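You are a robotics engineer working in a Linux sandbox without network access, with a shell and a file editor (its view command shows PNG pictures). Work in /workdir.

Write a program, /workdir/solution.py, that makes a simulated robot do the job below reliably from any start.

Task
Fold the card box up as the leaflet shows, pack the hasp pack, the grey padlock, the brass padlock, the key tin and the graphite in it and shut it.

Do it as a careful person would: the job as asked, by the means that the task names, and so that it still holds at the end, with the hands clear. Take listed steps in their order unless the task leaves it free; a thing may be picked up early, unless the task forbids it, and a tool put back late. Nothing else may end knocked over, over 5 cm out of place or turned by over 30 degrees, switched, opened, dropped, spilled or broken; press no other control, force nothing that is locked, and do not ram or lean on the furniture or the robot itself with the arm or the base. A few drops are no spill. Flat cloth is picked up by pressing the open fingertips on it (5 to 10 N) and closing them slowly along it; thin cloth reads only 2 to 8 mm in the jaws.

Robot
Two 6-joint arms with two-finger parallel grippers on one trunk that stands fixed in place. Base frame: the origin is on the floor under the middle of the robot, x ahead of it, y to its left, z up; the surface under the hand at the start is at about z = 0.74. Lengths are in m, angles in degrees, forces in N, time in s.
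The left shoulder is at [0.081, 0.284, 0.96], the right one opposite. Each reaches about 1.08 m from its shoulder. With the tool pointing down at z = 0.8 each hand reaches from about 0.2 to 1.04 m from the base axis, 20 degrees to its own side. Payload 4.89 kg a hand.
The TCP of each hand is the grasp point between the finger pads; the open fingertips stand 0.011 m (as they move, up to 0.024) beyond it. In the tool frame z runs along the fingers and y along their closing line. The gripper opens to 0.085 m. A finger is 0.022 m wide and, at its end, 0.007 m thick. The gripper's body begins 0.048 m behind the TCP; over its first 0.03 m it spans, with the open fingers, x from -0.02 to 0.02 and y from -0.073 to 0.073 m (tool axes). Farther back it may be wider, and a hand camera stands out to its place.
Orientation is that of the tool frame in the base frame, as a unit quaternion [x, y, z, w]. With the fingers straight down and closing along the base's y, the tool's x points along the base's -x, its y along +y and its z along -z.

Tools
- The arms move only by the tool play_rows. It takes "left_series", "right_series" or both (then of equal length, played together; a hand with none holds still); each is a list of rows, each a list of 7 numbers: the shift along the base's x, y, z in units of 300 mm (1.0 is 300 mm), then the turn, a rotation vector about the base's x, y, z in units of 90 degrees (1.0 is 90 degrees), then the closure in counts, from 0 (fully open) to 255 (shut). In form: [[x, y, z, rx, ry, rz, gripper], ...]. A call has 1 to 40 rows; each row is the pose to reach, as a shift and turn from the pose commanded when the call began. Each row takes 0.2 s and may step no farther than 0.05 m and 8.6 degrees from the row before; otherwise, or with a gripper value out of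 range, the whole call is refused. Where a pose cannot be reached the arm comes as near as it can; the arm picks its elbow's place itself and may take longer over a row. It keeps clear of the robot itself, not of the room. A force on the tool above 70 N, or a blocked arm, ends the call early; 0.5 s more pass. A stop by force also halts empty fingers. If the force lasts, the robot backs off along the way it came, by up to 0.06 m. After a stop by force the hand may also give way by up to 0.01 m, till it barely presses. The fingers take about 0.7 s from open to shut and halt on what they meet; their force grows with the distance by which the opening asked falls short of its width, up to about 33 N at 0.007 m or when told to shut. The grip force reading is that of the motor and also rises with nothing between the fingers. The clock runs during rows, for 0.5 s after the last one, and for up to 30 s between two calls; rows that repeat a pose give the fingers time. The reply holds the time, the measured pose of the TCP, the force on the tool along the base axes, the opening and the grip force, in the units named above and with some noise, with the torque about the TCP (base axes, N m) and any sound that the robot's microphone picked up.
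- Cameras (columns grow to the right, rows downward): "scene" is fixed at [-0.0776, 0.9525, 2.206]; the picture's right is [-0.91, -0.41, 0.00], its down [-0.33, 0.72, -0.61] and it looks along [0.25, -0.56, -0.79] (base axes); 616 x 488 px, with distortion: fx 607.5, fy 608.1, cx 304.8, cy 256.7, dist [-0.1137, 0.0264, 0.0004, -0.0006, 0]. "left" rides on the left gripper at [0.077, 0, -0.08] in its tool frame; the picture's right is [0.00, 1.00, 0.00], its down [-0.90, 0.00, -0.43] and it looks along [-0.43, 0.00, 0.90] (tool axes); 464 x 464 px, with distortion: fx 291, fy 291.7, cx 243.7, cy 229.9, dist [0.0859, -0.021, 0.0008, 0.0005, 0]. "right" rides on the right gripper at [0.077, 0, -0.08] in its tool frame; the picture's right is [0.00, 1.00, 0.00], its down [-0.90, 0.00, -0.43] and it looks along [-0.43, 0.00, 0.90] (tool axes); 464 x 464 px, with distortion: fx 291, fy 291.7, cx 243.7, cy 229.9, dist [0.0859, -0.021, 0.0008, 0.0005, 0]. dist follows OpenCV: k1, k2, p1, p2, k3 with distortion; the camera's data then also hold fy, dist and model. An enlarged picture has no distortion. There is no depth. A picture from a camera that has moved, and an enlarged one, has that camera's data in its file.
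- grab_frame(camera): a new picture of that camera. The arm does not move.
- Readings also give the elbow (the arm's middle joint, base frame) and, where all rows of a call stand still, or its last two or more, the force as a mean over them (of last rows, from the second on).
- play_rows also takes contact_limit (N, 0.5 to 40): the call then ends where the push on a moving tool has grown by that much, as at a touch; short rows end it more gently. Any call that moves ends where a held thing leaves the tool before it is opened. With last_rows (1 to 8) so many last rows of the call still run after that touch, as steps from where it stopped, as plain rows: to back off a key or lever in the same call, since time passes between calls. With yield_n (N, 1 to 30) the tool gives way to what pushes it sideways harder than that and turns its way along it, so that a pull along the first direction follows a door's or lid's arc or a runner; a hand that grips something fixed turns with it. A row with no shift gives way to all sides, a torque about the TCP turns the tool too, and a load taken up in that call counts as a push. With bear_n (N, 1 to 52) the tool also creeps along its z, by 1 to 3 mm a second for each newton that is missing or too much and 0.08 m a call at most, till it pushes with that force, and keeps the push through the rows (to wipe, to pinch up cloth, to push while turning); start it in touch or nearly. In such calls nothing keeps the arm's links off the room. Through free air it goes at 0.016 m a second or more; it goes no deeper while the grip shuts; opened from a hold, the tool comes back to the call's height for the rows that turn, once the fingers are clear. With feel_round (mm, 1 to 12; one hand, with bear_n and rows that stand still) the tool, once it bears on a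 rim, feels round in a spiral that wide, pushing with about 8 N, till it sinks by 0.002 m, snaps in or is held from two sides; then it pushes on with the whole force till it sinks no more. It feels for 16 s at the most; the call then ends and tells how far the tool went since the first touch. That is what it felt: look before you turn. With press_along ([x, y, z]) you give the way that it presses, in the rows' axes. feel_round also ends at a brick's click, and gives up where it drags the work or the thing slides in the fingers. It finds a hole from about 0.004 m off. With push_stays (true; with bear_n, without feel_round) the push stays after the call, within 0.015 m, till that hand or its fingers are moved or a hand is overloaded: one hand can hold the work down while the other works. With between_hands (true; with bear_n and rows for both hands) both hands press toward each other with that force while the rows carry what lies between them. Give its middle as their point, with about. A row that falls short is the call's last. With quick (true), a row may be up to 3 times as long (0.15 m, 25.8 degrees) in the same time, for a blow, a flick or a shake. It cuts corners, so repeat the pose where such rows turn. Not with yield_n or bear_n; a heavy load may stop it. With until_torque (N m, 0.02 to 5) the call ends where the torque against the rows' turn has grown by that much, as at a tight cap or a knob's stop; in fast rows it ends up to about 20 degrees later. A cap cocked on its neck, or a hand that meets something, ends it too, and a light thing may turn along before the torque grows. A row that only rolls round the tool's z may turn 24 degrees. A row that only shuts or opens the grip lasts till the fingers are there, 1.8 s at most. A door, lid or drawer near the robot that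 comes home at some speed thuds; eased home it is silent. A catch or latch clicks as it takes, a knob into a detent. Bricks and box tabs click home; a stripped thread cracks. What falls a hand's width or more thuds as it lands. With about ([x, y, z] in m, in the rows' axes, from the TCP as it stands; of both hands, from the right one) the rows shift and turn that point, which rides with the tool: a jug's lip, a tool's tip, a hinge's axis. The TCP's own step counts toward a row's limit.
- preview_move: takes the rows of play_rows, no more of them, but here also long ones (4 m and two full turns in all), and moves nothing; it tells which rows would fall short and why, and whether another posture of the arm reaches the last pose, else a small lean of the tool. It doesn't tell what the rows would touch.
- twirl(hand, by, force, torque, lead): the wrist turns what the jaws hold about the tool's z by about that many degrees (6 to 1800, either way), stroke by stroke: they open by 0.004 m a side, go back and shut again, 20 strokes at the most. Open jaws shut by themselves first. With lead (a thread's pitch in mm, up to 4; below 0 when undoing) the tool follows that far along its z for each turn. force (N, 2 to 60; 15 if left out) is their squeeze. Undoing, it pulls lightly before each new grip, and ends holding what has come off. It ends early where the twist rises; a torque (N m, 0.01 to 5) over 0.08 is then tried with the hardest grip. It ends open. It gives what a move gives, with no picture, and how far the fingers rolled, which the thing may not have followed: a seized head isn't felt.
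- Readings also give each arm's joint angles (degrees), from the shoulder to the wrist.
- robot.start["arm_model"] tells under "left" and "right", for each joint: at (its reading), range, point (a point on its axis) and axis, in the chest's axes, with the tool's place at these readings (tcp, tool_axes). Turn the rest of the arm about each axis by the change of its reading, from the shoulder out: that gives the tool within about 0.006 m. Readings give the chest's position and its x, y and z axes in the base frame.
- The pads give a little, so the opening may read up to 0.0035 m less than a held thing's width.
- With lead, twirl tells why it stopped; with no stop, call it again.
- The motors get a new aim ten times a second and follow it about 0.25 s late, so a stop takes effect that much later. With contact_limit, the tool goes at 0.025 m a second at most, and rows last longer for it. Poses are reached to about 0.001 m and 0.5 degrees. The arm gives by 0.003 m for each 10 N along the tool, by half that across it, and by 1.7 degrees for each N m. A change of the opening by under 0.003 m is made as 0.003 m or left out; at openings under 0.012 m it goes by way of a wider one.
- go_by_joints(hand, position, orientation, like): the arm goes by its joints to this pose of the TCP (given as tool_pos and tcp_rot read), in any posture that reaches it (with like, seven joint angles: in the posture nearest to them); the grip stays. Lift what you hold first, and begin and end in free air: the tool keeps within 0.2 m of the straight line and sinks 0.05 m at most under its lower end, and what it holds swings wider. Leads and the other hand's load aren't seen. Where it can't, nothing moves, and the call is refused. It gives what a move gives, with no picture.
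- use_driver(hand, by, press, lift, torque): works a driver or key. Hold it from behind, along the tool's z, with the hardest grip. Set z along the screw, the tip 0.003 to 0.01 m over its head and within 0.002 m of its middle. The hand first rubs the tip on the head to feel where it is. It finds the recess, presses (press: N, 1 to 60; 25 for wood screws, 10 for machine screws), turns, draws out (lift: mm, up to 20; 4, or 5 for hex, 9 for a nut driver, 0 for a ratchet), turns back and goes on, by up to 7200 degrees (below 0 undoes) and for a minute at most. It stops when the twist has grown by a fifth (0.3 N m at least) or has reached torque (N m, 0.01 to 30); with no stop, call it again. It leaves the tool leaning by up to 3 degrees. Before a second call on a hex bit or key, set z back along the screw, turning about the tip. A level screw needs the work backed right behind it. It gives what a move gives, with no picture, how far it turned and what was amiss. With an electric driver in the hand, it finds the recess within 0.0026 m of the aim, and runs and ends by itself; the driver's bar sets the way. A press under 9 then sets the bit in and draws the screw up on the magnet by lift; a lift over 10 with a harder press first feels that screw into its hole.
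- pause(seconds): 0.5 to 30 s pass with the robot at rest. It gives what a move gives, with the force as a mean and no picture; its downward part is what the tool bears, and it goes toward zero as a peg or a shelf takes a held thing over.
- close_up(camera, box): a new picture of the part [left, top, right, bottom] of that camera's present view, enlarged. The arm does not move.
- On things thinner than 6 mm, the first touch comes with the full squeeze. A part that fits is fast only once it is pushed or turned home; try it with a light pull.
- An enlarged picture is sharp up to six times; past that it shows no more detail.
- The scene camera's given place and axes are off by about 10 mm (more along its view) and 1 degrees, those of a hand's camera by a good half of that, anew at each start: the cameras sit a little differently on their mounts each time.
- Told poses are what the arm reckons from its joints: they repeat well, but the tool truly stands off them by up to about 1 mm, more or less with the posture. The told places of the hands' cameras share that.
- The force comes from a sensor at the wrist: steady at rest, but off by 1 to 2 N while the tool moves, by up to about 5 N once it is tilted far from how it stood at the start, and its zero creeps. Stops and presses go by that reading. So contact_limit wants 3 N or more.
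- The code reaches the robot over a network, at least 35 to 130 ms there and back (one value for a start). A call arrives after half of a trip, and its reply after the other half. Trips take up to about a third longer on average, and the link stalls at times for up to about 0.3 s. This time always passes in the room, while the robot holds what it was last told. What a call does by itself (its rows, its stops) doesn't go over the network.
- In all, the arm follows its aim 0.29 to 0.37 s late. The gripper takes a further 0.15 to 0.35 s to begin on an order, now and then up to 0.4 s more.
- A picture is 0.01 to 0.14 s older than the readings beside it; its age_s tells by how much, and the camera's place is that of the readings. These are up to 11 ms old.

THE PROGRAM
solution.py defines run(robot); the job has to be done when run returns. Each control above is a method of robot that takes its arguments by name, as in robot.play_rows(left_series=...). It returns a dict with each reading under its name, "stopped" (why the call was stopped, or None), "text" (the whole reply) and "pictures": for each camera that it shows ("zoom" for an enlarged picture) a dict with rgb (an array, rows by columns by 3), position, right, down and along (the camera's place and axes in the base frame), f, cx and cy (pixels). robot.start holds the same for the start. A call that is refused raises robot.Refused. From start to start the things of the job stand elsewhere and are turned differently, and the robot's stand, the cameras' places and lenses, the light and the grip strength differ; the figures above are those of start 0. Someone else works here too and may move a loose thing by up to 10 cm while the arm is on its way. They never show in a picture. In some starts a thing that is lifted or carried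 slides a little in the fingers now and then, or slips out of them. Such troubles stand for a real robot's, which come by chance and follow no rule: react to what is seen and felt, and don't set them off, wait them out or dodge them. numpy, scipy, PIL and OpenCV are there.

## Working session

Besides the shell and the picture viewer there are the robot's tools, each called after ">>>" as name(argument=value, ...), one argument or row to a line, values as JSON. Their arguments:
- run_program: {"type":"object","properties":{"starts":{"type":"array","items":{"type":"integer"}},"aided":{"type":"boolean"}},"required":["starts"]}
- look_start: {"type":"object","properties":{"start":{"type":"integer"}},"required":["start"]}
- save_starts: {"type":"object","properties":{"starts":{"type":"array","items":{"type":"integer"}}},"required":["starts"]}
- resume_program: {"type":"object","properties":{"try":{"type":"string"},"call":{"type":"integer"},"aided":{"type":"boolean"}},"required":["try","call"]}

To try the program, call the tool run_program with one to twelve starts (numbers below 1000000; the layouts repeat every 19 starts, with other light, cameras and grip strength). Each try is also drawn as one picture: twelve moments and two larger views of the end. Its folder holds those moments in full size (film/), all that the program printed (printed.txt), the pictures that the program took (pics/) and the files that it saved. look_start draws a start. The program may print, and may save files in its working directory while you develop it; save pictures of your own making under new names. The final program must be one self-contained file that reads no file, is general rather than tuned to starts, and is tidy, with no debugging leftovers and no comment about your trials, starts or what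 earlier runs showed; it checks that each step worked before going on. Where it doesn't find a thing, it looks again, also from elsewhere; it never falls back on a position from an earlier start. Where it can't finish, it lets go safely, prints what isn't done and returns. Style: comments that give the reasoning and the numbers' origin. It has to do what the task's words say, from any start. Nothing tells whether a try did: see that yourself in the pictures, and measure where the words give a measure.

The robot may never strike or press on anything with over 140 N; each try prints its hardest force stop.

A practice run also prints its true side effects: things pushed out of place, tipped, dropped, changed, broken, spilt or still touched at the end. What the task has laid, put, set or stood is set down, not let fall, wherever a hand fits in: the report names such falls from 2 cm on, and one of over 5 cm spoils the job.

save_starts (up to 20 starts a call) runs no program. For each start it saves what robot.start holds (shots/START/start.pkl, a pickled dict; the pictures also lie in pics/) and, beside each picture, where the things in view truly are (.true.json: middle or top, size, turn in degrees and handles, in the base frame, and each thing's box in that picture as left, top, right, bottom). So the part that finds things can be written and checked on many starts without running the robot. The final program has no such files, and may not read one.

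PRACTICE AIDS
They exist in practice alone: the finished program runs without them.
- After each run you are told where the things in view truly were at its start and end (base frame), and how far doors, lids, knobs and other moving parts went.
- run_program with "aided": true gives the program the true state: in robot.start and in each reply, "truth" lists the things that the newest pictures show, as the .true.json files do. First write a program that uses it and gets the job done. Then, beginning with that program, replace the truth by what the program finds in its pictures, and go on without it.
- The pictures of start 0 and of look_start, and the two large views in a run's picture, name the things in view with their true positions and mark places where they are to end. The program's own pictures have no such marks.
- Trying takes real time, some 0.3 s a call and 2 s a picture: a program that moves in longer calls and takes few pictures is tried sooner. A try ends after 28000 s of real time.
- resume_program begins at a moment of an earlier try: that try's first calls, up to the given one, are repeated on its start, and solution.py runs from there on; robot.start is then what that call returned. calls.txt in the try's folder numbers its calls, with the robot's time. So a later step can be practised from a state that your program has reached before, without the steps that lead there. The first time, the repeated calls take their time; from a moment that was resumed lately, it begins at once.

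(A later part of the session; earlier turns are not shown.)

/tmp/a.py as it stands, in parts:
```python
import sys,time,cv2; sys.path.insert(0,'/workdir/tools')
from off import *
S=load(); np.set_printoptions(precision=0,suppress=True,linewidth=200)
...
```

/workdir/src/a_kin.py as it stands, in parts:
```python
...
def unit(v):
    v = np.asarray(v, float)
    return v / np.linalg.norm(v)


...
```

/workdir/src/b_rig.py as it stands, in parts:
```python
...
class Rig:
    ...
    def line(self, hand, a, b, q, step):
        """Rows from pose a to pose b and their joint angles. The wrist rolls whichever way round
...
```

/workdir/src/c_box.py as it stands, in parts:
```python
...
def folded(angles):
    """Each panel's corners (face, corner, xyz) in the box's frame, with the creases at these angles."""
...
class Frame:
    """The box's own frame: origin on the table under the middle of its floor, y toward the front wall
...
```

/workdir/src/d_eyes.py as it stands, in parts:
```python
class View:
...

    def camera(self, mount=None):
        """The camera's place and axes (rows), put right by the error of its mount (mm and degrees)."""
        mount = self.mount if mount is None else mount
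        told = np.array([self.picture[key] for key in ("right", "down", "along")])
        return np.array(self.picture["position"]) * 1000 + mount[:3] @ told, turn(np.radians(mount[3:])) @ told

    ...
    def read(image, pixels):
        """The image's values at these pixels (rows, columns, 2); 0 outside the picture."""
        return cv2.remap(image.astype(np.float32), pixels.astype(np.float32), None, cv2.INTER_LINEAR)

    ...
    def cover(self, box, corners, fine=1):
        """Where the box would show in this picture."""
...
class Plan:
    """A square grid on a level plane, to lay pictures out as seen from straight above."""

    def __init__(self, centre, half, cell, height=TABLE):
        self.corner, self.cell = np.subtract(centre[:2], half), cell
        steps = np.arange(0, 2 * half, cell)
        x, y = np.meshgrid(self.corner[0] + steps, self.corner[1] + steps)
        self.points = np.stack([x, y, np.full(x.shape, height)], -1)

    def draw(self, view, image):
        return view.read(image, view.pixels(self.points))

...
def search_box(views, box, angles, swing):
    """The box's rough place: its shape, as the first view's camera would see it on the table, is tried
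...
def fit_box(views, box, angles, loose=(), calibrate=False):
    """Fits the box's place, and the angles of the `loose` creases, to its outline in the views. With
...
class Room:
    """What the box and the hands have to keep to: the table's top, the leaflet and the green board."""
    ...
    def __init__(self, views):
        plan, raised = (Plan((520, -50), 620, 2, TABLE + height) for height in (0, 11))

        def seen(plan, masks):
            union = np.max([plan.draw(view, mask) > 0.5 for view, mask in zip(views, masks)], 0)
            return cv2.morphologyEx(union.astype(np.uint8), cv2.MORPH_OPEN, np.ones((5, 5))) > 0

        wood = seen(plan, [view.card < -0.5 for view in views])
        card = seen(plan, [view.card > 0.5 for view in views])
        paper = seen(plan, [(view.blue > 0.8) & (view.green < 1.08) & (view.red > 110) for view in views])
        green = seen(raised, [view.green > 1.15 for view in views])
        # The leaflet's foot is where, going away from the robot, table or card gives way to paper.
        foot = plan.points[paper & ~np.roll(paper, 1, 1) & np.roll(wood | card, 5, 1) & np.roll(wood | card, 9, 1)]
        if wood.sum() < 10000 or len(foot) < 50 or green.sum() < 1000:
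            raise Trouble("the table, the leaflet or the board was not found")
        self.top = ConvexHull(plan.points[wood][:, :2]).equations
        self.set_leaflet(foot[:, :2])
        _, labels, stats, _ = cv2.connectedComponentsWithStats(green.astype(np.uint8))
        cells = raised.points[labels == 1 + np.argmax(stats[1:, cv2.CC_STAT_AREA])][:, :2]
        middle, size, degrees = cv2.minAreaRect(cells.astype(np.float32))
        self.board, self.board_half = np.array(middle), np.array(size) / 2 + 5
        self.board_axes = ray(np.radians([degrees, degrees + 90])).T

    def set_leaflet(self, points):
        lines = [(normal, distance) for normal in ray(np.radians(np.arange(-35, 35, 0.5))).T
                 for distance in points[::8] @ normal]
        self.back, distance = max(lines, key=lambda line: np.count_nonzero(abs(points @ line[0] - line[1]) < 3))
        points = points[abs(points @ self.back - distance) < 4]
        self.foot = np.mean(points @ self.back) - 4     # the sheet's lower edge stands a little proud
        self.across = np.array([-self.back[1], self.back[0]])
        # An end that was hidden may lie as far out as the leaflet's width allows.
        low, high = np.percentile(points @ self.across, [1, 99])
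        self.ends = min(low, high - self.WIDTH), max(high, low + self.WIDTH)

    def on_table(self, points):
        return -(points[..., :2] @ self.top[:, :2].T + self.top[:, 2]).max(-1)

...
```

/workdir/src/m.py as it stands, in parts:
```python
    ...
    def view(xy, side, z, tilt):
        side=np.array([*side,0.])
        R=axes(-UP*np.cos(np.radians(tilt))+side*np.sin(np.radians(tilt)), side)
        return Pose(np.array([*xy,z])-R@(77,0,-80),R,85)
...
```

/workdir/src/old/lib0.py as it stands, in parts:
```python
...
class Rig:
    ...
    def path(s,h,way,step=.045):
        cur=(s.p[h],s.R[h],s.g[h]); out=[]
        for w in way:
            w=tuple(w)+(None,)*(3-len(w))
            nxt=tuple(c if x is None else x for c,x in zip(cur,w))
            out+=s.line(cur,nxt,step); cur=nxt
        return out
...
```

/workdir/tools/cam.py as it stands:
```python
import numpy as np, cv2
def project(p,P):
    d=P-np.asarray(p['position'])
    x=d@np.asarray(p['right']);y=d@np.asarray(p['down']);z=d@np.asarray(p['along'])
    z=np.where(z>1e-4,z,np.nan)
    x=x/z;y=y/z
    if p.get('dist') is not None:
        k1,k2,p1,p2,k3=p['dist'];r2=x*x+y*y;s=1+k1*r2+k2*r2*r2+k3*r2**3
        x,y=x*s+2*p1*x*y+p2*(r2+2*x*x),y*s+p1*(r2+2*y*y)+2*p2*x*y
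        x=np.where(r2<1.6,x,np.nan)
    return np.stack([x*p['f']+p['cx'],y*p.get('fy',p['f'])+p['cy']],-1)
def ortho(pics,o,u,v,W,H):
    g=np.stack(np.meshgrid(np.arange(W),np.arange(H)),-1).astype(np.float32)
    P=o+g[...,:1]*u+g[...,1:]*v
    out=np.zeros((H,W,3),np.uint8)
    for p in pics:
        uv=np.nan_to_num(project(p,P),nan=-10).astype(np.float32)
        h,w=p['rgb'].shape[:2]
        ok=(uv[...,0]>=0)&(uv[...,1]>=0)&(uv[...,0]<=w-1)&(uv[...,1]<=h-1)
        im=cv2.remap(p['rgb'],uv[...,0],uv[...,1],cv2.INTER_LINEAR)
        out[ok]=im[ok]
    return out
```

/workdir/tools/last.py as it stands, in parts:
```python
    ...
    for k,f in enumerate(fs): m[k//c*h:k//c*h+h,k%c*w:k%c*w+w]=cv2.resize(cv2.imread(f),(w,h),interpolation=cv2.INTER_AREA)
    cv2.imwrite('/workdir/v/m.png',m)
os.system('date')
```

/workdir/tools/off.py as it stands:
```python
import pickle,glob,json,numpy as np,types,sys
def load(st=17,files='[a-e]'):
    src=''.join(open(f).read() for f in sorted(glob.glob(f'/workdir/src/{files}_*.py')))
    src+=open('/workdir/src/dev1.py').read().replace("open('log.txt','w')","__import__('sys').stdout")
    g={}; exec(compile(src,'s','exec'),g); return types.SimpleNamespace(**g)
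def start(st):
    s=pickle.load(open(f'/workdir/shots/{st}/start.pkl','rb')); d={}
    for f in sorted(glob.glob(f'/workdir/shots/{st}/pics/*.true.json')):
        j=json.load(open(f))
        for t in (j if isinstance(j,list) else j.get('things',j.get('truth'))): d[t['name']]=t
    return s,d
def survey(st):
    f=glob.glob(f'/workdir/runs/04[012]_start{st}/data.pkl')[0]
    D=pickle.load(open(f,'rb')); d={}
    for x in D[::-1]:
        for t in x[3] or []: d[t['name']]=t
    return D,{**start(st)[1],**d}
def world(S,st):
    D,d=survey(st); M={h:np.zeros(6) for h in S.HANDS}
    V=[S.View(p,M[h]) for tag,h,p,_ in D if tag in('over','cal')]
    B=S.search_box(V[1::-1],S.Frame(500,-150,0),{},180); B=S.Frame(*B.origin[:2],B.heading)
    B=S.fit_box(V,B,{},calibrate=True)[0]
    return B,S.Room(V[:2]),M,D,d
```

View /workdir/v/lay2.png

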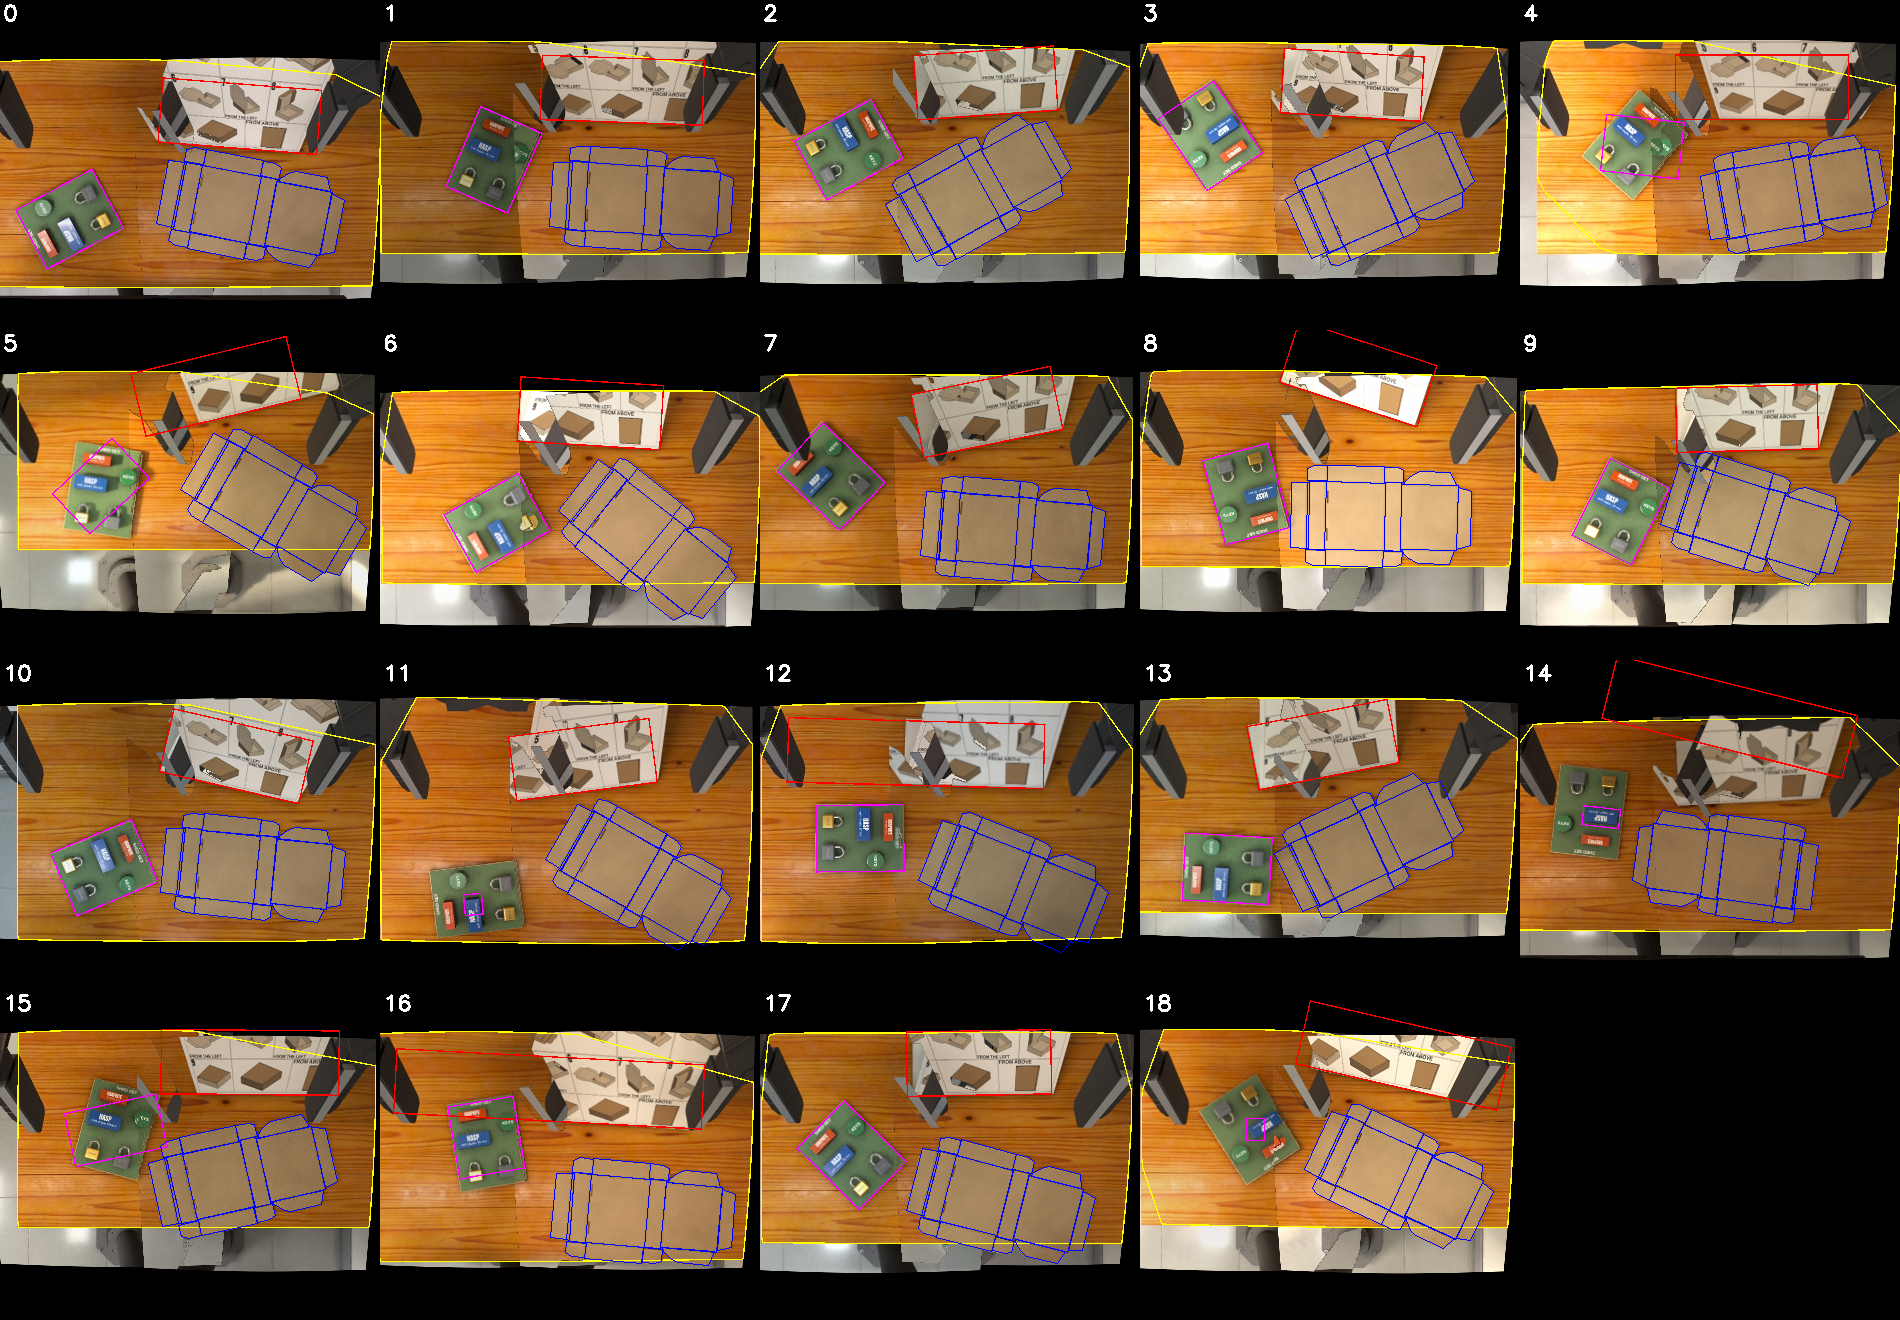

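```bash
cd /workdir && python3 - <<'E'
s=open('src/d_eyes.py').read()
i=s.index('    def camera(self, mount=None):')
s='''

class Camera:
    """What is learnt about a hand camera: the error of its mount (mm and degrees) and its colour cast."""

    def __init__(self):
        self.mount, self.gains = np.zeros(6), np.ones(3, np.float32)


class View:
    """One picture of a hand camera. Colours are judged by their shares of blue and green against red,
    which shade and exposure leave alone: blue is 0.2 of red on the wooden table, 0.6 on card, 1 on paper."""
    CARD_TINT = np.array([1, 0.82, 0.6])

    def __init__(self, picture, camera):
        self.picture, self.mount = picture, camera.mount
        self.rgb = np.asarray(picture["rgb"], np.float32) * camera.gains
        red, green, blue = np.moveaxis(cv2.GaussianBlur(self.rgb, (0, 0), 0.7) + 4, 2, 0)
        self.red, self.green, self.blue = red, green / red, blue / red
        warm = (red > 30) & (self.blue < 0.78) & (self.green < 0.95)
        self.card = np.where(warm, np.clip((self.blue - 0.4) / 0.1, -1, 1), 0).astype(np.float32)
        # The open fingers fill the picture's two lower corners.
        rows, columns = np.indices(red.shape)
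        self.free = (rows < 265) | (abs(columns - picture["cx"]) < 75)

    def cast(self, box):
        """The gains that give the flat blank the card's usual tint."""
        on = (self.cover(box, folded({})) > 0) & (self.card > 0)
        return self.CARD_TINT / (1, np.median(self.green[on]), np.median(self.blue[on]))

'''+s[i:]
s=s.replace("plan.draw(view, mask) > 0.5 for view","plan.draw(view, mask & view.free) > 0.5 for view")
s=s.replace("(view.blue > 0.8) & (view.green < 1.08) & (view.red > 110)","(view.blue > 0.78) & (view.green < 1.1) & (view.red > 90)")
s=s.replace("[view.green > 1.15 for view in views]","[view.green > np.maximum(1.0, view.blue + 0.15) for view in views]")
open('src/d_eyes.py','w').write(s)
s=open('tools/off.py').read()
s=s[:s.index('def world')]+'''def world(S,st):
    D,d=survey(st); M={h:S.Camera() for h in S.HANDS}
    V=[S.View(p,M[h]) for tag,h,p,_ in D if tag in('over','cal')]
    B=S.search_box(V[1::-1],S.Frame(500,-150,0),{},180); B=S.Frame(*B.origin[:2],B.heading)
    B=S.fit_box(V,B,{},calibrate=True)[0]
    for h in M: M[h].gains[:]=np.mean([v.cast(B) for v in V[2:] if v.mount is M[h].mount],0)
    V=[S.View(p,M[h]) for tag,h,p,_ in D if tag in('over','cal')]
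    return B,S.Room(V[:2]),M,D,d
'''
open('tools/off.py','w').write(s)
E
python3 /tmp/a.py | cut -c1-100
```

```text
0 [ 438. -195.] -11 edge 189 foot 0 0.0 [-369.  230.] bd [-1. -1.] | far [28. 20. 13.] near [ 87. 10
1 [ 457. -227.] -4 edge 288 foot 0 -1.0 [-295.  323.] bd [-0.  1.] | far [78. 77. 76.] near [12. 17.
2 [ 447. -110.] 29 edge 288 foot 1 -1.0 [-362.  247.] bd [-1. -0.] | far [ 89. 120. 151.] near [60. 
3 [ 443. -170.] 23 edge 289 foot 1 -1.5 [-405.  212.] bd [-47. -31.] | far [ 91. 124. 156.] near [ 4
4 [ 460. -265.] 10 edge 288 foot 0 -0.5 [-229.  372.] bd [-2. -0.] | far [71. 84. 96.] near [32. 21.
5 [ 560. -276.] -30 edge 392 foot 0 -0.5 [-230.  366.] bd [-0. -0.] | far [179. 131.  83.] near [ 2.
6 [ 465. -265.] -39 edge 288 foot 1 0.0 [-435.  210.] bd [-1. -0.] | far [147. 107.  67.] near [ 15.
7 [ 454. -201.] -5 edge 288 foot 0 -1.5 [-345.  324.] bd [-1. -1.] | far [122. 103.  85.] near [ 9. 
8 [ 493. -164.] -1 edge 340 foot 2 0.0 [-217.  211.] bd [ 1. -1.] | far [147. 167. 188.] near [-0.  
9 [ 503. -153.] -17 edge 288 foot 1 -0.5 [-372.  228.] bd [ 0. -2.] | far [64. 43. 21.] near [50. 71
10 [ 432. -202.] -6 edge 207 foot 1 -0.5 [-348.  243.] bd [-0.  0.] | far [73. 83. 92.] near [68. 75
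11 [ 440. -231.] -30 edge 200 foot 0 -0.5 [-214.  212.] bd [-0. -1.] | far [149. 107.  65.] near [ 7
12 [ 408. -210.] -22 edge 205 foot -1 0.0 [-396.  211.] bd [0. 0.] | far [143. 119.  96.] near [34. 
13 [ 466. -139.] 25 edge 290 foot 0 -0.5 [-215.  210.] bd [ 1. -1.] | far [ 79.  96. 114.] near [69.
14 [ 425. -211.] -187 edge 236 foot 0 -1.0 [-365.  233.] bd [-0. -1.] | far [39. 51. 62.] near [48. 
15 [ 480. -174.] 13 edge 340 foot -2 -1.0 [-251.  358.] bd [-2. -1.] | far [ 94. 111. 128.] near [  
16 [ 389. -232.] -5 edge 239 foot -1 -1.5 [-329.  323.] bd [-0.  0.] | far [104. 105. 105.] near [-9
17 [ 435. -168.] -14 edge 290 foot 2 -1.5 [-378.  228.] bd [-0. -1.] | far [173. 156. 139.] near [-1
18 [ 520. -228.] -25 edge 340 foot 2 -0.5 [-331.  271.] bd [ 2. -1.] | far [114.  99.  84.] near [15
```

```bash
cd /workdir && sed -i 's/self.free = (rows < 265) | (abs(columns - picture\["cx"\]) < 75)/self.free = (rows < picture["cy"] + 45) | (abs(columns - picture["cx"]) < 90)/' src/d_eyes.py && sed -i 's/S.Room(V\[:2\])/S.Room(V)/' tools/off.py && python3 /tmp/a.py | cut -c1-170
```

```text
0 [ 438. -195.] -11 edge 189 foot 0 0.0 [-244.  212.] bd [-1. -1.] | far [27. 20. 13.] near [ 87. 100. 114.] front [ 93. 150. 207.]
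1 [ 457. -227.] -4 edge 288 foot 0 0.0 [-227.  213.] bd [-0.  1.] | far [78. 77. 75.] near [13. 18. 22.] front [128.  97.  66.]
2 [ 447. -110.] 29 edge 288 foot 0 -0.5 [-213.  226.] bd [-2. -1.] | far [ 88. 118. 148.] near [60. 27. -7.] front [281. 191. 102.]
3 [ 443. -170.] 23 edge 289 foot 0 -1.0 [-217.  213.] bd [-1.  0.] | far [ 90. 122. 154.] near [ 42.  15. -13.] front [334. 245. 157.]
4 [ 460. -265.] 10 edge 288 foot 0 0.0 [-210.  212.] bd [-2. -0.] | far [71. 83. 95.] near [32. 21. 11.] front [247. 177. 107.]
5 [ 560. -276.] -30 edge 390 foot 0 -0.5 [-214.  342.] bd [-0. -1.] | far [179. 131.  83.] near [ 4. 39. 74.] front [127. 160. 193.]
6 [ 465. -265.] -39 edge 288 foot 1 0.0 [-412.  210.] bd [-1. -1.] | far [147. 107.  67.] near [ 16.  60. 104.] front [ 53. 137. 220.]
7 [ 454. -201.] -5 edge 288 foot 0 -1.0 [-242.  234.] bd [-1. -1.] | far [122. 103.  84.] near [10. 16. 21.] front [222. 165. 108.]
8 [ 493. -164.] -1 edge 340 foot 2 -0.5 [-218.  210.] bd [ 0. -2.] | far [146. 167. 188.] near [-0.  1.  3.] front [48.  6. 32.]
9 [ 503. -153.] -17 edge 288 foot -1 0.0 [-214.  209.] bd [-1. -3.] | far [63. 41. 19.] near [50. 71. 92.] front [18.  4. 72.]
10 [ 432. -202.] -6 edge 189 foot 0 -0.5 [-325.  213.] bd [-1. -0.] | far [73. 82. 91.] near [ 85.  93. 100.] front [23. 40. 83.]
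11 [ 440. -231.] -30 edge 190 foot 0 -0.5 [-215.  213.] bd [-0. -1.] | far [149. 107.  64.] near [ 84. 119. 153.] front [ 88. 141. 195.]
12 [ 408. -210.] -22 edge 190 foot -1 0.0 [-215.  211.] bd [-0. -0.] | far [143. 119.  96.] near [ 52.  78. 103.] front [ 47.  80. 113.]
13 [ 466. -139.] 25 edge 290 foot 0 0.0 [-216.  211.] bd [ 1. -2.] | far [ 79.  96. 113.] near [69. 39.  9.] front [96. 53. 10.]
14 [ 425. -211.] -187 edge 236 foot -1 0.0 [-215.  213.] bd [-1. -1.] | far [38. 50. 63.] near [48. 38. 28.] front [588. 590. 591.]
15 [ 480. -174.] 13 edge 340 foot -2 -0.5 [-215.  292.] bd [-2. -1.] | far [ 94. 110. 126.] near [  8.  -7. -23.] front [106.  64.  22.]
16 [ 389. -232.] -5 edge 238 foot -485 4.0 [-336.  158.] bd [-0.  0.] | far [203. 209. 216.] near [-8. -1.  6.] front [171.  83.  86.]
17 [ 435. -168.] -14 edge 290 foot 0 0.0 [-354.  211.] bd [-0. -2.] | far [173. 155. 136.] near [-19.  -2.  16.] front [98. 52. 55.]
18 [ 520. -228.] -25 edge 340 foot -1 0.0 [-309.  211.] bd [ 2. -0.] | far [113.  98.  82.] near [15. 44. 73.] front [ 50.  51. 127.]
```

```bash
cd /workdir && python3 - <<'E'
s=open('src/d_eyes.py').read()
s=s.replace("""        self.set_leaflet(foot[:, :2])
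""","""        self.set_leaflet(foot[self.on_table(foot) > 60, :2])
""")
open('src/d_eyes.py','w').write(s)
E
python3 /tmp/a.py | cut -c1-75 | awk 'NR==7||NR==11||NR==17||NR==18||NR==19'; python3 - <<'E'
import sys,cv2; sys.path.insert(0,'/workdir/tools')
from off import *
from cam import project
W=np.zeros((4*300,5*380,3),np.uint8)
for st in range(19):
    s,d=start(st); p=s['pictures']['scene']; im=np.array(p['rgb'])[...,::-1].copy()
    for y,c in ((-.8,(0,0,255)),(-1.0,(255,0,0)),(.8,(0,0,255)),(1.0,(255,0,0))):
        q=project(p,np.c_[np.linspace(-.3,1.3,30),np.full(30,y),np.zeros(30)])
        for u in q:
            if np.isfinite(u).all(): cv2.circle(im,(int(u[0]),int(u[1])),2,c,-1)
    cv2.putText(im,str(st),(3,30),0,1,(0,255,0),2)
    W[st//5*300:st//5*300+300,st%5*380:st%5*380+380]=cv2.resize(im,(380,300),interpolation=cv2.INTER_AREA)
cv2.imwrite('/workdir/v/m.png',W)
E
```

```text
6 [ 465. -265.] -39 edge 288 foot 1 0.0 [-412.  210.] bd [-1. -1.] | far [1
10 [ 432. -202.] -6 edge 189 foot 0 -0.5 [-325.  213.] bd [-1. -0.] | far [
16 [ 389. -232.] -5 edge 238 foot 0 -0.5 [-304.  214.] bd [-0.  0.] | far [
17 [ 435. -168.] -14 edge 290 foot 0 -3.5 [-358.  364.] bd [-0. -2.] | far 
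18 [ 520. -228.] -25 edge 340 foot 0 -1.0 [-309.  287.] bd [ 2. -0.] | far 
```

View /workdir/v/m.png

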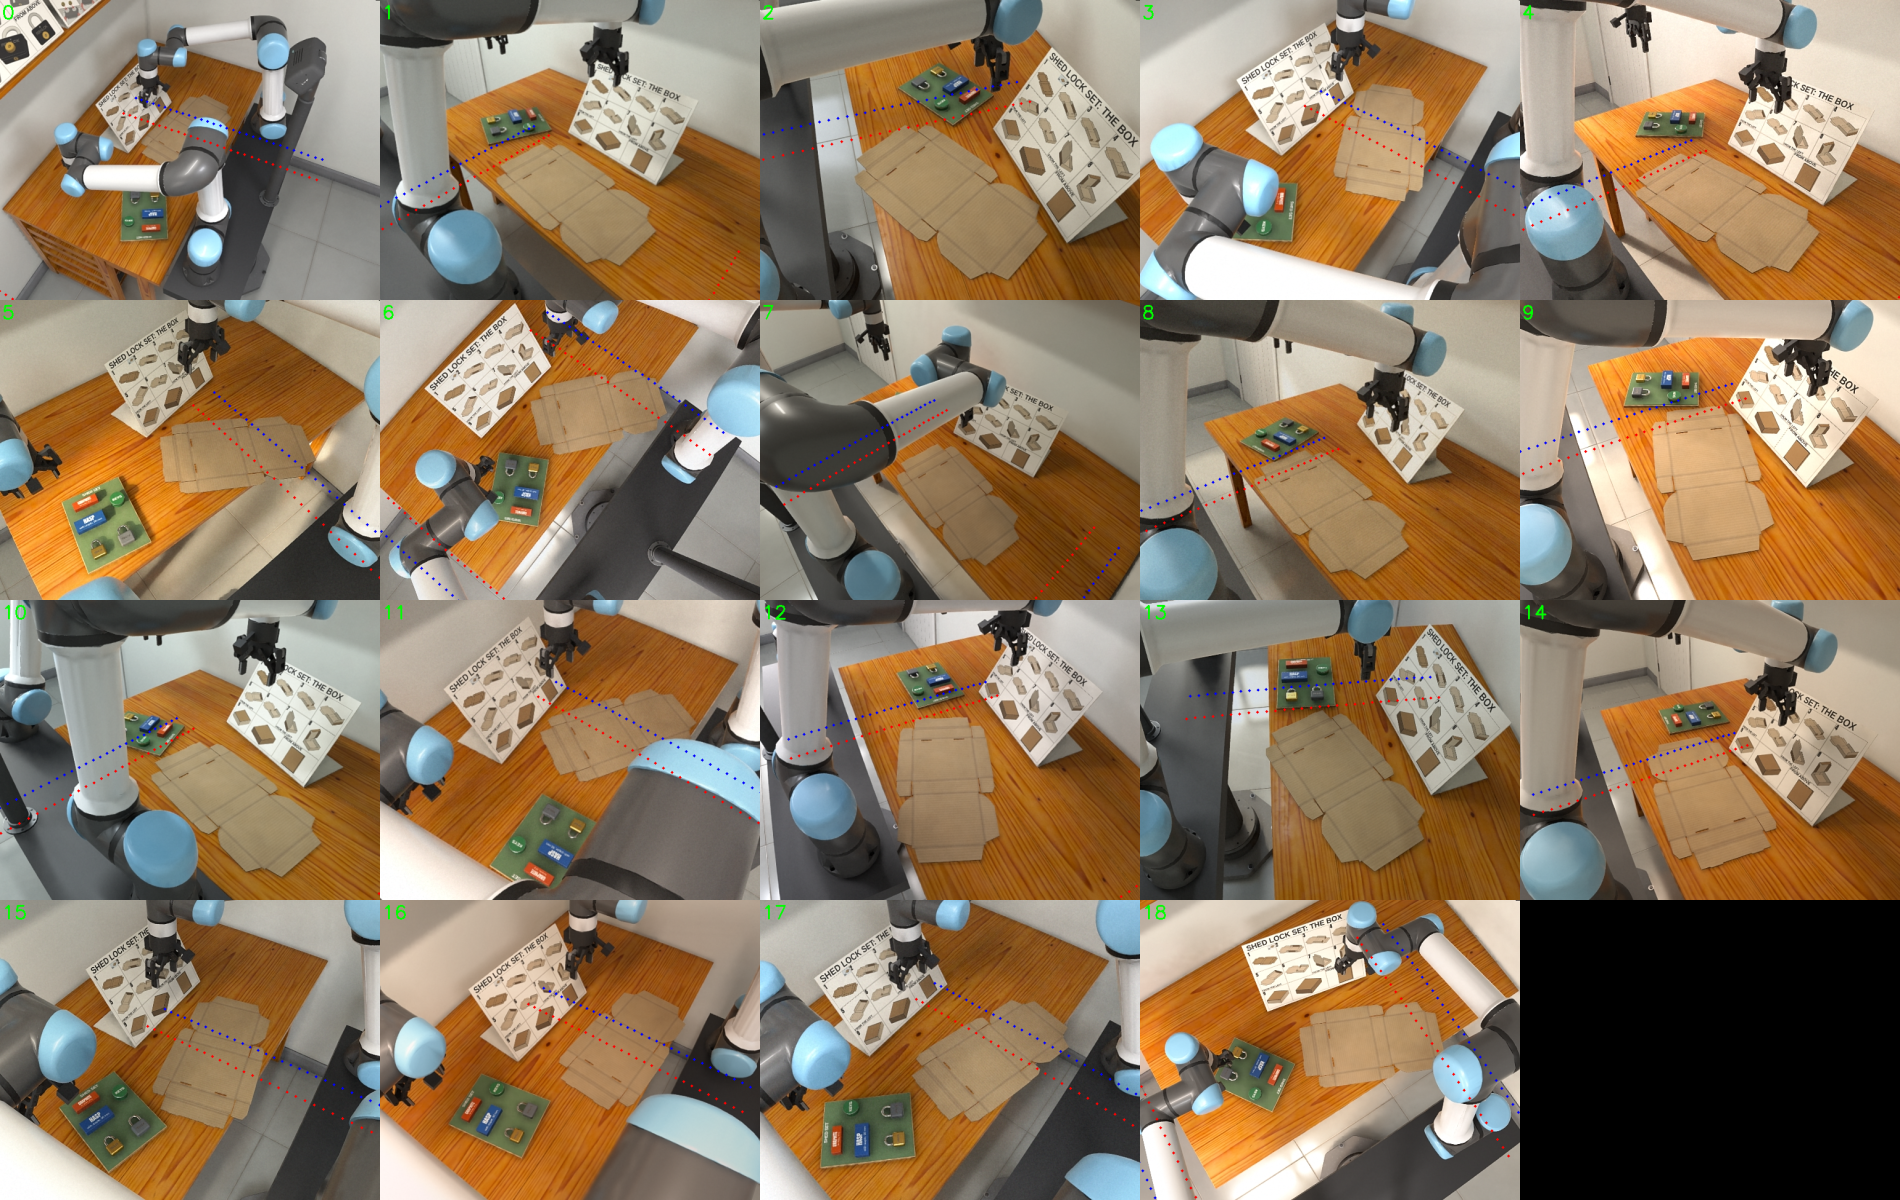

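```bash
cd /workdir && cat > /tmp/b.py <<'E'
import sys,cv2; sys.path.insert(0,'/workdir/tools')
from off import *
S=load(); out=[]
for st in (17,6,18):
    B,R,M,D,d=world(S,st)
    V=[S.View(p,M[h]) for tag,h,p,_ in D if tag in('over','cal')]
    plan=S.Plan((520,-50),620,2)
    def seen(masks):
        union=np.max([plan.draw(v,m&v.free)>.5 for v,m in zip(V,masks)],0)
        return cv2.morphologyEx(union.astype(np.uint8),cv2.MORPH_OPEN,np.ones((5,5)))>0
    wood=seen([v.card<-.5 for v in V]); card=seen([v.card>.5 for v in V]); paper=seen([(v.blue>.78)&(v.green<1.1)&(v.red>90) for v in V])
    out.append((np.dstack([paper,card,wood])*255).astype(np.uint8)[30:480,100:560])
cv2.imwrite('/workdir/v/m.png',np.hstack(out))
E
python3 /tmp/b.py
```

```text
(no output)
```

View /workdir/v/m.png

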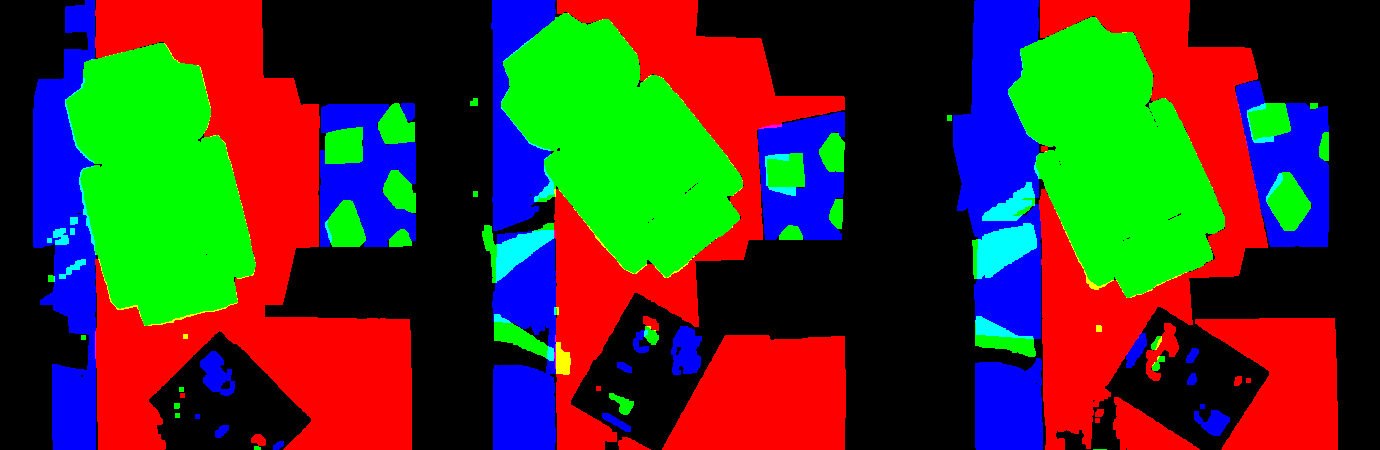

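```bash
cd /workdir && python3 - <<'E'
s=open('src/d_eyes.py').read()
s=s.replace("""        self.set_leaflet(foot[self.on_table(foot) > 60, :2])
""","""        self.set_leaflet(foot[foot[:, 0] > plan.points[wood][:, 0].min() + 250, :2])
""")
s=s.replace("""        self.back, distance = max(lines, key=lambda line: np.count_nonzero(abs(points @ line[0] - line[1]) < 3))
        points = points[abs(points @ self.back - distance) < 4]
""","""        points = max((points[abs(points @ normal - distance) < 3] for normal, distance in lines), key=len)
        self.back = unit([1, -np.polyfit(points[:, 1], points[:, 0], 1)[0]])
""")
open('src/d_eyes.py','w').write(s)
s=open('tools/off.py').read()
s=s.replace("S.Room(V)","S.Room(V+[S.View(start(st)[0]['pictures'][h],M[h]) for h in M])")
open('tools/off.py','w').write(s)
E
python3 /tmp/a.py | cut -c1-85
```

```text
0 [ 438. -195.] -11 edge 189 foot -1 0.1 [-212.  208.] bd [-1. -1.] | far [27. 20. 12
1 [ 457. -227.] -4 edge 288 foot 0 -0.1 [-209.  213.] bd [-0.  1.] | far [78. 76. 74.
2 [ 447. -110.] 29 edge 288 foot 0 -0.0 [-212.  211.] bd [-1. -0.] | far [ 87. 117. 1
3 [ 443. -170.] 23 edge 289 foot 0 -0.7 [-210.  212.] bd [-1.  0.] | far [ 90. 122. 1
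4 [ 460. -265.] 10 edge 288 foot 0 -0.3 [-210.  211.] bd [-2. -1.] | far [72. 84. 96.
5 [ 560. -276.] -30 edge 390 foot 1 -0.1 [-213.  310.] bd [ 0. -0.] | far [180. 131. 
6 [ 465. -265.] -39 edge 288 foot 0 0.3 [-216.  212.] bd [-1. -0.] | far [147. 107.  
7 [ 454. -201.] -5 edge 288 foot 0 -0.7 [-215.  235.] bd [-0. -1.] | far [122. 103.  
8 [ 493. -164.] -1 edge 340 foot 2 -0.3 [-218.  211.] bd [ 0. -2.] | far [146. 167. 1
9 [ 503. -153.] -17 edge 288 foot -2 0.2 [-213.  211.] bd [-0. -2.] | far [62. 40. 18
10 [ 432. -202.] -6 edge 189 foot 1 -0.5 [-211.  212.] bd [-1. -0.] | far [73. 82. 92
11 [ 440. -231.] -30 edge 190 foot 0 -0.4 [-209.  212.] bd [ 0. -1.] | far [149. 107.
12 [ 408. -210.] -22 edge 190 foot -1 0.1 [-210.  210.] bd [-0. -0.] | far [143. 119.
13 [ 466. -139.] 25 edge 290 foot 0 -0.2 [-212.  211.] bd [ 1. -1.] | far [ 79.  96. 
14 [ 425. -211.] -187 edge 236 foot -2 0.1 [-213.  209.] bd [-1. -1.] | far [37. 50. 
15 [ 480. -174.] 13 edge 340 foot -1 -0.1 [-177.  413.] bd [-2. -1.] | far [ 94. 109.
16 [ 389. -232.] -5 edge 238 foot 0 -0.1 [-208.  213.] bd [-0. -0.] | far [106. 105. 
17 [ 435. -168.] -14 edge 290 foot 0 -0.5 [-212.  209.] bd [-0. -1.] | far [173. 155.
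18 [ 520. -228.] -25 edge 340 foot 0 -0.3 [-253.  211.] bd [ 2. -0.] | far [113.  97.
```

```bash
cd /workdir && cut -c1-230 runs/025_start17/log.txt; echo; cut -c1-170 runs/022_start17/log.txt | head -40; echo; cut -c1-170 runs/038_start17/log.txt; echo;  cut -c1-170 runs/039_start17/log.txt
```

```text
[127s] up FL [-1.2  1.5  3.4] FR [-2.5 -3.2 44.2] at[0.4 0.1 1. ] tilt0 iw=65 wt=20 rfe=87 fw=74 rs=85 lbe=-10 ls=84 lfe=87 
[130s] open FL [-1.1  0.   3.2] FR [-2.3 -3.4 43.9] at[0.4 0.1 1. ] tilt0 wt=18 rfe=88 iw=59 fw=79 lfe=88 rbe=-13 
[138s] rolled FL [-2.2  0.4 11.8] FR [-2.  -2.9 43.5] at[0.4 0.1 1. ] tilt0 rfe=90 wt=49 iw=122 fw=90 rs=87 lfe=90 ls=87 
    gap 11.0 13.2 8.3
   !! room 7
[142s] over FL [-1.7  1.   7.2] FR [-0.1 -0.   0. ] at[0.4 0.1 1. ] tilt0 wt=52 iw=121 
   !! room 6
46 11 [60.5 84.  54.5] 11.5 {'stopped': None, 'clock': 144.7}
[145s] press FL [1.1 2.2 3.1] FR [-6.  -2.8 22.4] at[0.4 0.1 2. ] tilt0 wt=62 iw=114 ls=88 rs=88 
   !! room 7
46 0 [60.8 83.5 54. ] 9.2 {'stopped': None, 'clock': 146.5}
[146s] press FL [1.9 2.7 2.6] FR [-5.6 -3.6 21.7] at[ 0.6 -0.8  2. ] tilt0 wt=66 
   !! room 7
42 0 [60.6 83.7 53.6] 9.2 {'stopped': None, 'clock': 147.9}
[148s] press FL [2.9 2.5 1.9] FR [-8.2 -2.6 31.7] at[ 0.6 -0.8  2. ] tilt0  
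   !! room 7
38 0 [60.7 83.8 53.4] 9.2 {'stopped': None, 'clock': 149.3}
[149s] press FL [3.7 2.2 1.6] FR [-10.6  -3.2  42.4] at[ 0.6 -0.8  2. ] tilt0  
   !! room 9
38 11 [60.8 83.4 51. ] 11.1 {'stopped': None, 'clock': 151.1, 'heard': 'click, click'}
[151s] press FL [ 1.6 -0.2  0.2] FR [-9.2 -3.6 38.1] at[ 0.6 -0.8  2. ] tilt0 wt=92 iw=89 fw=90 ls=89 rs=89  heard: click, click
   !! room 9
38 0 [60.9 83.3 51. ] 9.700000000000001 {'stopped': None, 'clock': 152.9}
[153s] press FL [0.1 1.  0.7] FR [-8.2 -3.9 35.7] at[ 1.6 -0.6  2. ] tilt0  
   !! room 9
[155s] opened FL [ 0.4 -0.3  0.2] FR [-7.8 -4.  35.1] at[ 1.6 -0.6  2. ] tilt0 wt=95 iw=86 
   !! room 8
[157s] free FL [ 0.  -0.1  0. ] FR [-0.   0.6 -0.4] at[1.3 0.4 2. ] tilt0 wt=94 

   hold [-4.9  4.6  0. ] [-3.  -0.1 43.8]
   table -1.0 [0.5 0.6 0.2]
   push 14.2 41.5 [-14.   -1.4   0.5] edge 46.7
[15s] pried FL [-1.3  1.3 44.3] FR [-5.3  0.6  5.1] at[ 1.2 -0.4  1. ] tilt0 rs=77 
[18s] off FL [-1.5  1.6 44.3] FR [ 0.5  0.3 -0.5] at[ 1.2 -0.4  1. ] tilt0 rs=37 
[33s] peak FL [-0.9  1.2 43.7] FR [-4.8 -1.  10.9] at[ 1.2 -0.4  1. ] tilt0 rbe=-28 rs=147 
[39s] side FL [ 0.2 -0.6  0. ] FR [-0.3  0.2 -0.6] at[-1.  0.  2.] tilt0 rbe=-13 rs=87 rfe=-13 
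   hold [-3.1  1.3  0. ] [-5.   0.2 43.9]
   table -0.9 [0.4 0.6 2.6]
   push 17.2 41.5 [17.5 -0.7  0.8] edge 46.9
[53s] pried FL [6.4 4.  8.3] FR [-4.9 -0.7 42.8] at[-0.6  0.7  1. ] tilt0 ls=75 
[55s] off FL [ 0.6 -0.1 -0. ] FR [-4.8 -0.6 43.4] at[-0.6  0.7  1. ] tilt0 ls=36 
[70s] peak FL [6.  1.2 8.7] FR [-4.8 -0.6 43.3] at[-0.6  0.7  1. ] tilt0 ls=145 lfe=-24 lbe=-24 
[76s] side FL [0.3 0.1 0. ] FR [-0.3 -0.2 -0.2] at[-0.6  0.7  2. ] tilt0 ls=86 lfe=-10 lbe=-10 
   hold [-3.  1.  0.] [-3.2 -7.4 45. ]
[93s] ear peak FL [0.6 0.2 0. ] FR [-2.6 -5.4 44.8] at[0.9 0.6 1. ] tilt0 lfe=155 ls=88 
[96s] ear FL [ 0.5 -0.1 -0.5] FR [-2.4 -4.4 44.7] at[0.6 1.6 1. ] tilt0 lfe=83 ls=86 
[105s] ear peak FL [ 0.9  0.2 -0.2] FR [-2.4 -3.4 44.3] at[0.6 1.6 1. ] tilt0 rfe=155 
[108s] ear FL [-0.2 -0.1  0.4] FR [-2.4 -3.3 44.5] at[0.6 1.6 1. ] tilt0 rfe=83 
   table -0.8 [-0.2 -0.   2.9]
   push 15.4 44 [ 0.4 14.7  4.4] edge 49.1
[119s] pried FL [0.6 3.2 3.5] FR [-1.9 -4.1 43.8] at[-0.2 -0.3  1. ] tilt0 iw=68 wt=20 
[121s] off FL [ 0.5 -0.9  0.5] FR [-2.4 -3.1 44.6] at[-0.2 -0.3  1. ] tilt0 iw=32 wt=7 
[125s] up FL [0.3 2.5 0.7] FR [-2.3 -3.2 43.9] at[ 0.8 -0.   1. ] tilt0 iw=66 wt=20 fw=50 rfe=84 rs=86 
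[127s] flat FL [0.8 1.3 3.5] FR [-2.5 -3.4 44.2] at[ 0.8 -0.   1. ] tilt0 iw=70 fw=72 rfe=87 lfe=87 rs=85 
[129s] 195 FL [-2.9  2.9 17.5] FR [-2.1 -3.4 43.5] at[ 0.8 -0.   1. ] tilt0 iw=76 wt=24 fw=88 rfe=89 lfe=89 
    gap 45.095952254958284 46.4 3.0
[132s] 212 FL [-5.7  9.7 26.7] FR [-1.9 -3.9 43.1] at[ 0.8 -0.   1. ] tilt0 wt=30 iw=75 fw=92 rfe=105 lfe=103 
    gap 38.284888373893246 42.0 10.5
[135s] 230 FL [-5.2  1.5 26.4] FR [-1.9 -3.6 43.1] at[ 0.8 -0.   1. ] tilt0 wt=58 iw=79 fw=86 lfe=89 rfe=89 rs=88 
    gap 31.216866904872482 34.0 0.9
[137s] 245 FL [ -2.4 -10.7  15.4] FR [-2.  -2.8 43.5] at[ 0.8 -0.   1. ] tilt0 iw=86 
    gap 24.313993793328663 29.6 10.4
[139s] 257 FL [ -2.6 -17.9  21.7] FR [-1.9 -1.7 43.3] at[ 0.8 -0.   1. ] tilt0 wt=60 iw=84 
    gap 17.9031376179788 29.6 25.6
[140s] 266 FL [ -3.  -21.5  25.4] FR [-1.7 -0.7 43.2] at[ 0.8 -0.   1. ] tilt0 wt=62 iw=82 
    gap 12.211946603458003 29.6 25.9
[142s] 274 FL [ -1.2 -28.3  24.6] FR [-1.6  1.  43.2] at[0.6 0.9 1. ] tilt0 wt=63 iw=81 rs=89 
    gap 6.354869494345351 29.6 25.8
 43.2]

[309s] off FL [-5.8  9.5 45.7] FR [1.2 0.  0.1] at[0.1 0.2 2. ] tilt0 tuck=37 rbe=83 lbe=83 llw=94 rlw=93 rs=92 ls=90 wt=92 
[320s] peak FL [-5.   9.  45.3] FR [ 0.7 -3.5  1.2] at[0.1 0.2 2. ] tilt0 tuck=115 
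   hold [-1.8  2.1  0. ] [-0.1  0.4 15.6]
[341s] pinched FL [-0.1  0.7 15.8] FR [-0.5 -1.9 -0.1] at[ 0.3 -0.2  1. ] tilt0 tuck=70 
[348s] raised FL [-0.4 -0.2 15.7] FR [-0.5  0.6 -0.2] at[ 0.3 -0.2  1. ] tilt0 tuck=47 bw=81 rs=90 lid=14 lbe=89 rbe=89 
[364s] free FL [-0.8 -0.8 -1. ] FR [ 0.9  0.8 -0.5] at[ 0.3 -0.2  1. ] tilt0 tuck=67 bw=35 lbe=85 rbe=85 lid=5 
   grip hasp pack 37.6 13.6
   weight [-0.3 -0.2 -1.3]
   put (array([-34.5,  32.9,  12. ]), 1.0, 0)
   grip grey padlock 45.1 20.4
   weight [-0.  -0.2 -1.9]
   put (array([-51.7, -36.9,  12. ]), -179.0, 0)
   grip brass padlock 39.9 19.7
   weight [ 0.3 -0.4 -2.1]
   put (array([  7.3, -36.1,  11. ]), -180.0, 0)
   grip key tin 46.0 18.6
   weight [-0.2 -0.3 -0.3]
   put (array([51.5, 34.5, 12. ]), 91.0, 0)
   grip graphite 25.6 12.7
   weight [-0.5 -0.2 -0. ]
   put (array([ 61.2, -33.5,  12. ]), 90.0, 0)
[467s] packed FL [ 0.3 -0.  -0.1] FR [0.9 0.2 0.5] at[ 0.4 -0.2  1. ] tilt0 iw=87 
[473s] under FL [-1.7 -1.2 -0.6] FR [ 0.9 -0.3  1. ] at[ 0.4 -0.3  1. ] tilt0 fw=89 
[480s] T158 FL [-2.1 -1.2 -0.5] FR [ 1.9 -1.9  2.7] at[ 0.4 -0.3  1. ] tilt0 lid=78 bw=90 rbe=90 lbe=90 
[483s] tuck65 FL [-2.4 -0.9 -0.7] FR [ 2.  -1.1  2.4] at[ 0.4 -0.3  1. ] tilt0  
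[485s] tuck85 FL [-2.  -1.  -0.4] FR [ 1.7 -1.3  2.3] at[ 0.4 -0.3  1. ] tilt0  
[487s] tuck104 FL [-2.3 -0.3 -1.2] FR [ 1.9 -1.   2.3] at[ 0.4 -0.3  1. ] tilt0 rfe=90 
[489s] T163 FL [-2.2 -1.  -0.6] FR [-1.2 -2.7  8.3] at[ 0.4 -0.3  1. ] tilt0 tuck=47 lid=85 
[491s] T169 FL [-2.3 -1.1 -1.3] FR [-2.5 -5.3 22. ] at[ 0.4 -0.3  1. ] tilt0 tuck=22 lid=87 
[493s] away FL [-1.9 -1.  -0.9] FR [-2.5 -5.7 22.5] at[ 0.4 -0.3  1. ] tilt0 tuck=18 
[495s] T176 FL [-2. -1. -1.] FR [-8.3 -6.  40.9] at[ 0.4 -0.3  1. ] tilt0 lid=89 tuck=-1 
[504s] let go FL [-1.8 -1.1 -0.7] FR [0.9 0.4 0.4] at[0.4 0.7 1. ] tilt0 tuck=25 lid=82 bw=89 
[515s] later FL [-1.9 -1.1 -0.6] FR [1.  0.  0.2] at[0.4 0.7 1. ] tilt0  

[473s] under FL [-2.  -0.9 -0.7] FR [ 1.1 -0.6  1. ] at[ 0.4 -0.3  1. ] tilt0 tuck=67 iw=87 lid=5 rlw=93 llw=94 rs=90 ls=89 bw=35 lbe=85 wt=92 fw=89 
[480s] T158 FL [-2.  -0.7 -0.9] FR [ 1.9 -1.6  3.1] at[ 0.4 -0.3  1. ] tilt0 lid=66 bw=90 rbe=90 lbe=90 
[483s] tuck65 FL [-1.8  0.1 -1.1] FR [ 1.9 -1.6  3.6] at[ 0.4 -0.3  1. ] tilt0 tuck=69 
[485s] tuck85 FL [-2.   1.1 -0.1] FR [ 1.4 -2.2  3.1] at[ 0.4 -0.3  1. ] tilt0 tuck=85 
[487s] tuck104 FL [-1.2  2.3 -1.3] FR [ 1.4 -3.4  4.7] at[ 0.4 -0.3  1. ] tilt0 tuck=99 lid=65 rfe=90 
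[489s] T163 FL [-0.9  1.8 -1. ] FR [-0.2 -2.6  4.8] at[ 0.4 -0.3  1. ] tilt0 tuck=97 lid=73 
[491s] T169 FL [-1.8  1.8 -2.5] FR [-0.5 -2.7  6.7] at[ 0.4 -0.3  1. ] tilt0 tuck=96 lid=79 
[493s] away FL [-1.8 -1.1 -1. ] FR [ 0.6 -2.1  3.7] at[ 0.4 -0.3  1. ] tilt0 lid=80 
[495s] T176 FL [-1.9 -1.2 -0.9] FR [ 2.1 -0.8  3.5] at[ 0.4 -0.3  1. ] tilt0 lid=85 tuck=94 
[496s] T181 FL [-1.9 -0.9 -1.1] FR [ 1.1 -0.6  3.3] at[ 0.4 -0.3  1. ] tilt0 lid=91 tuck=90 
[498s] T184 FL [-1.7 -1.1 -1. ] FR [ 1.9 -1.3  7.3] at[ 0.4 -0.3  1. ] tilt0 lid=92 tuck=88 
[506s] let go FL [-1.8 -1.1 -1.2] FR [ 0.7 -0.6 -0.5] at[ 0.4 -0.3  1. ] tilt0  
[518s] later FL [-1.7 -1.2 -1. ] FR [ 0.7 -0.4 -0.3] at[ 0.4 -0.3  1. ] tilt0  
```

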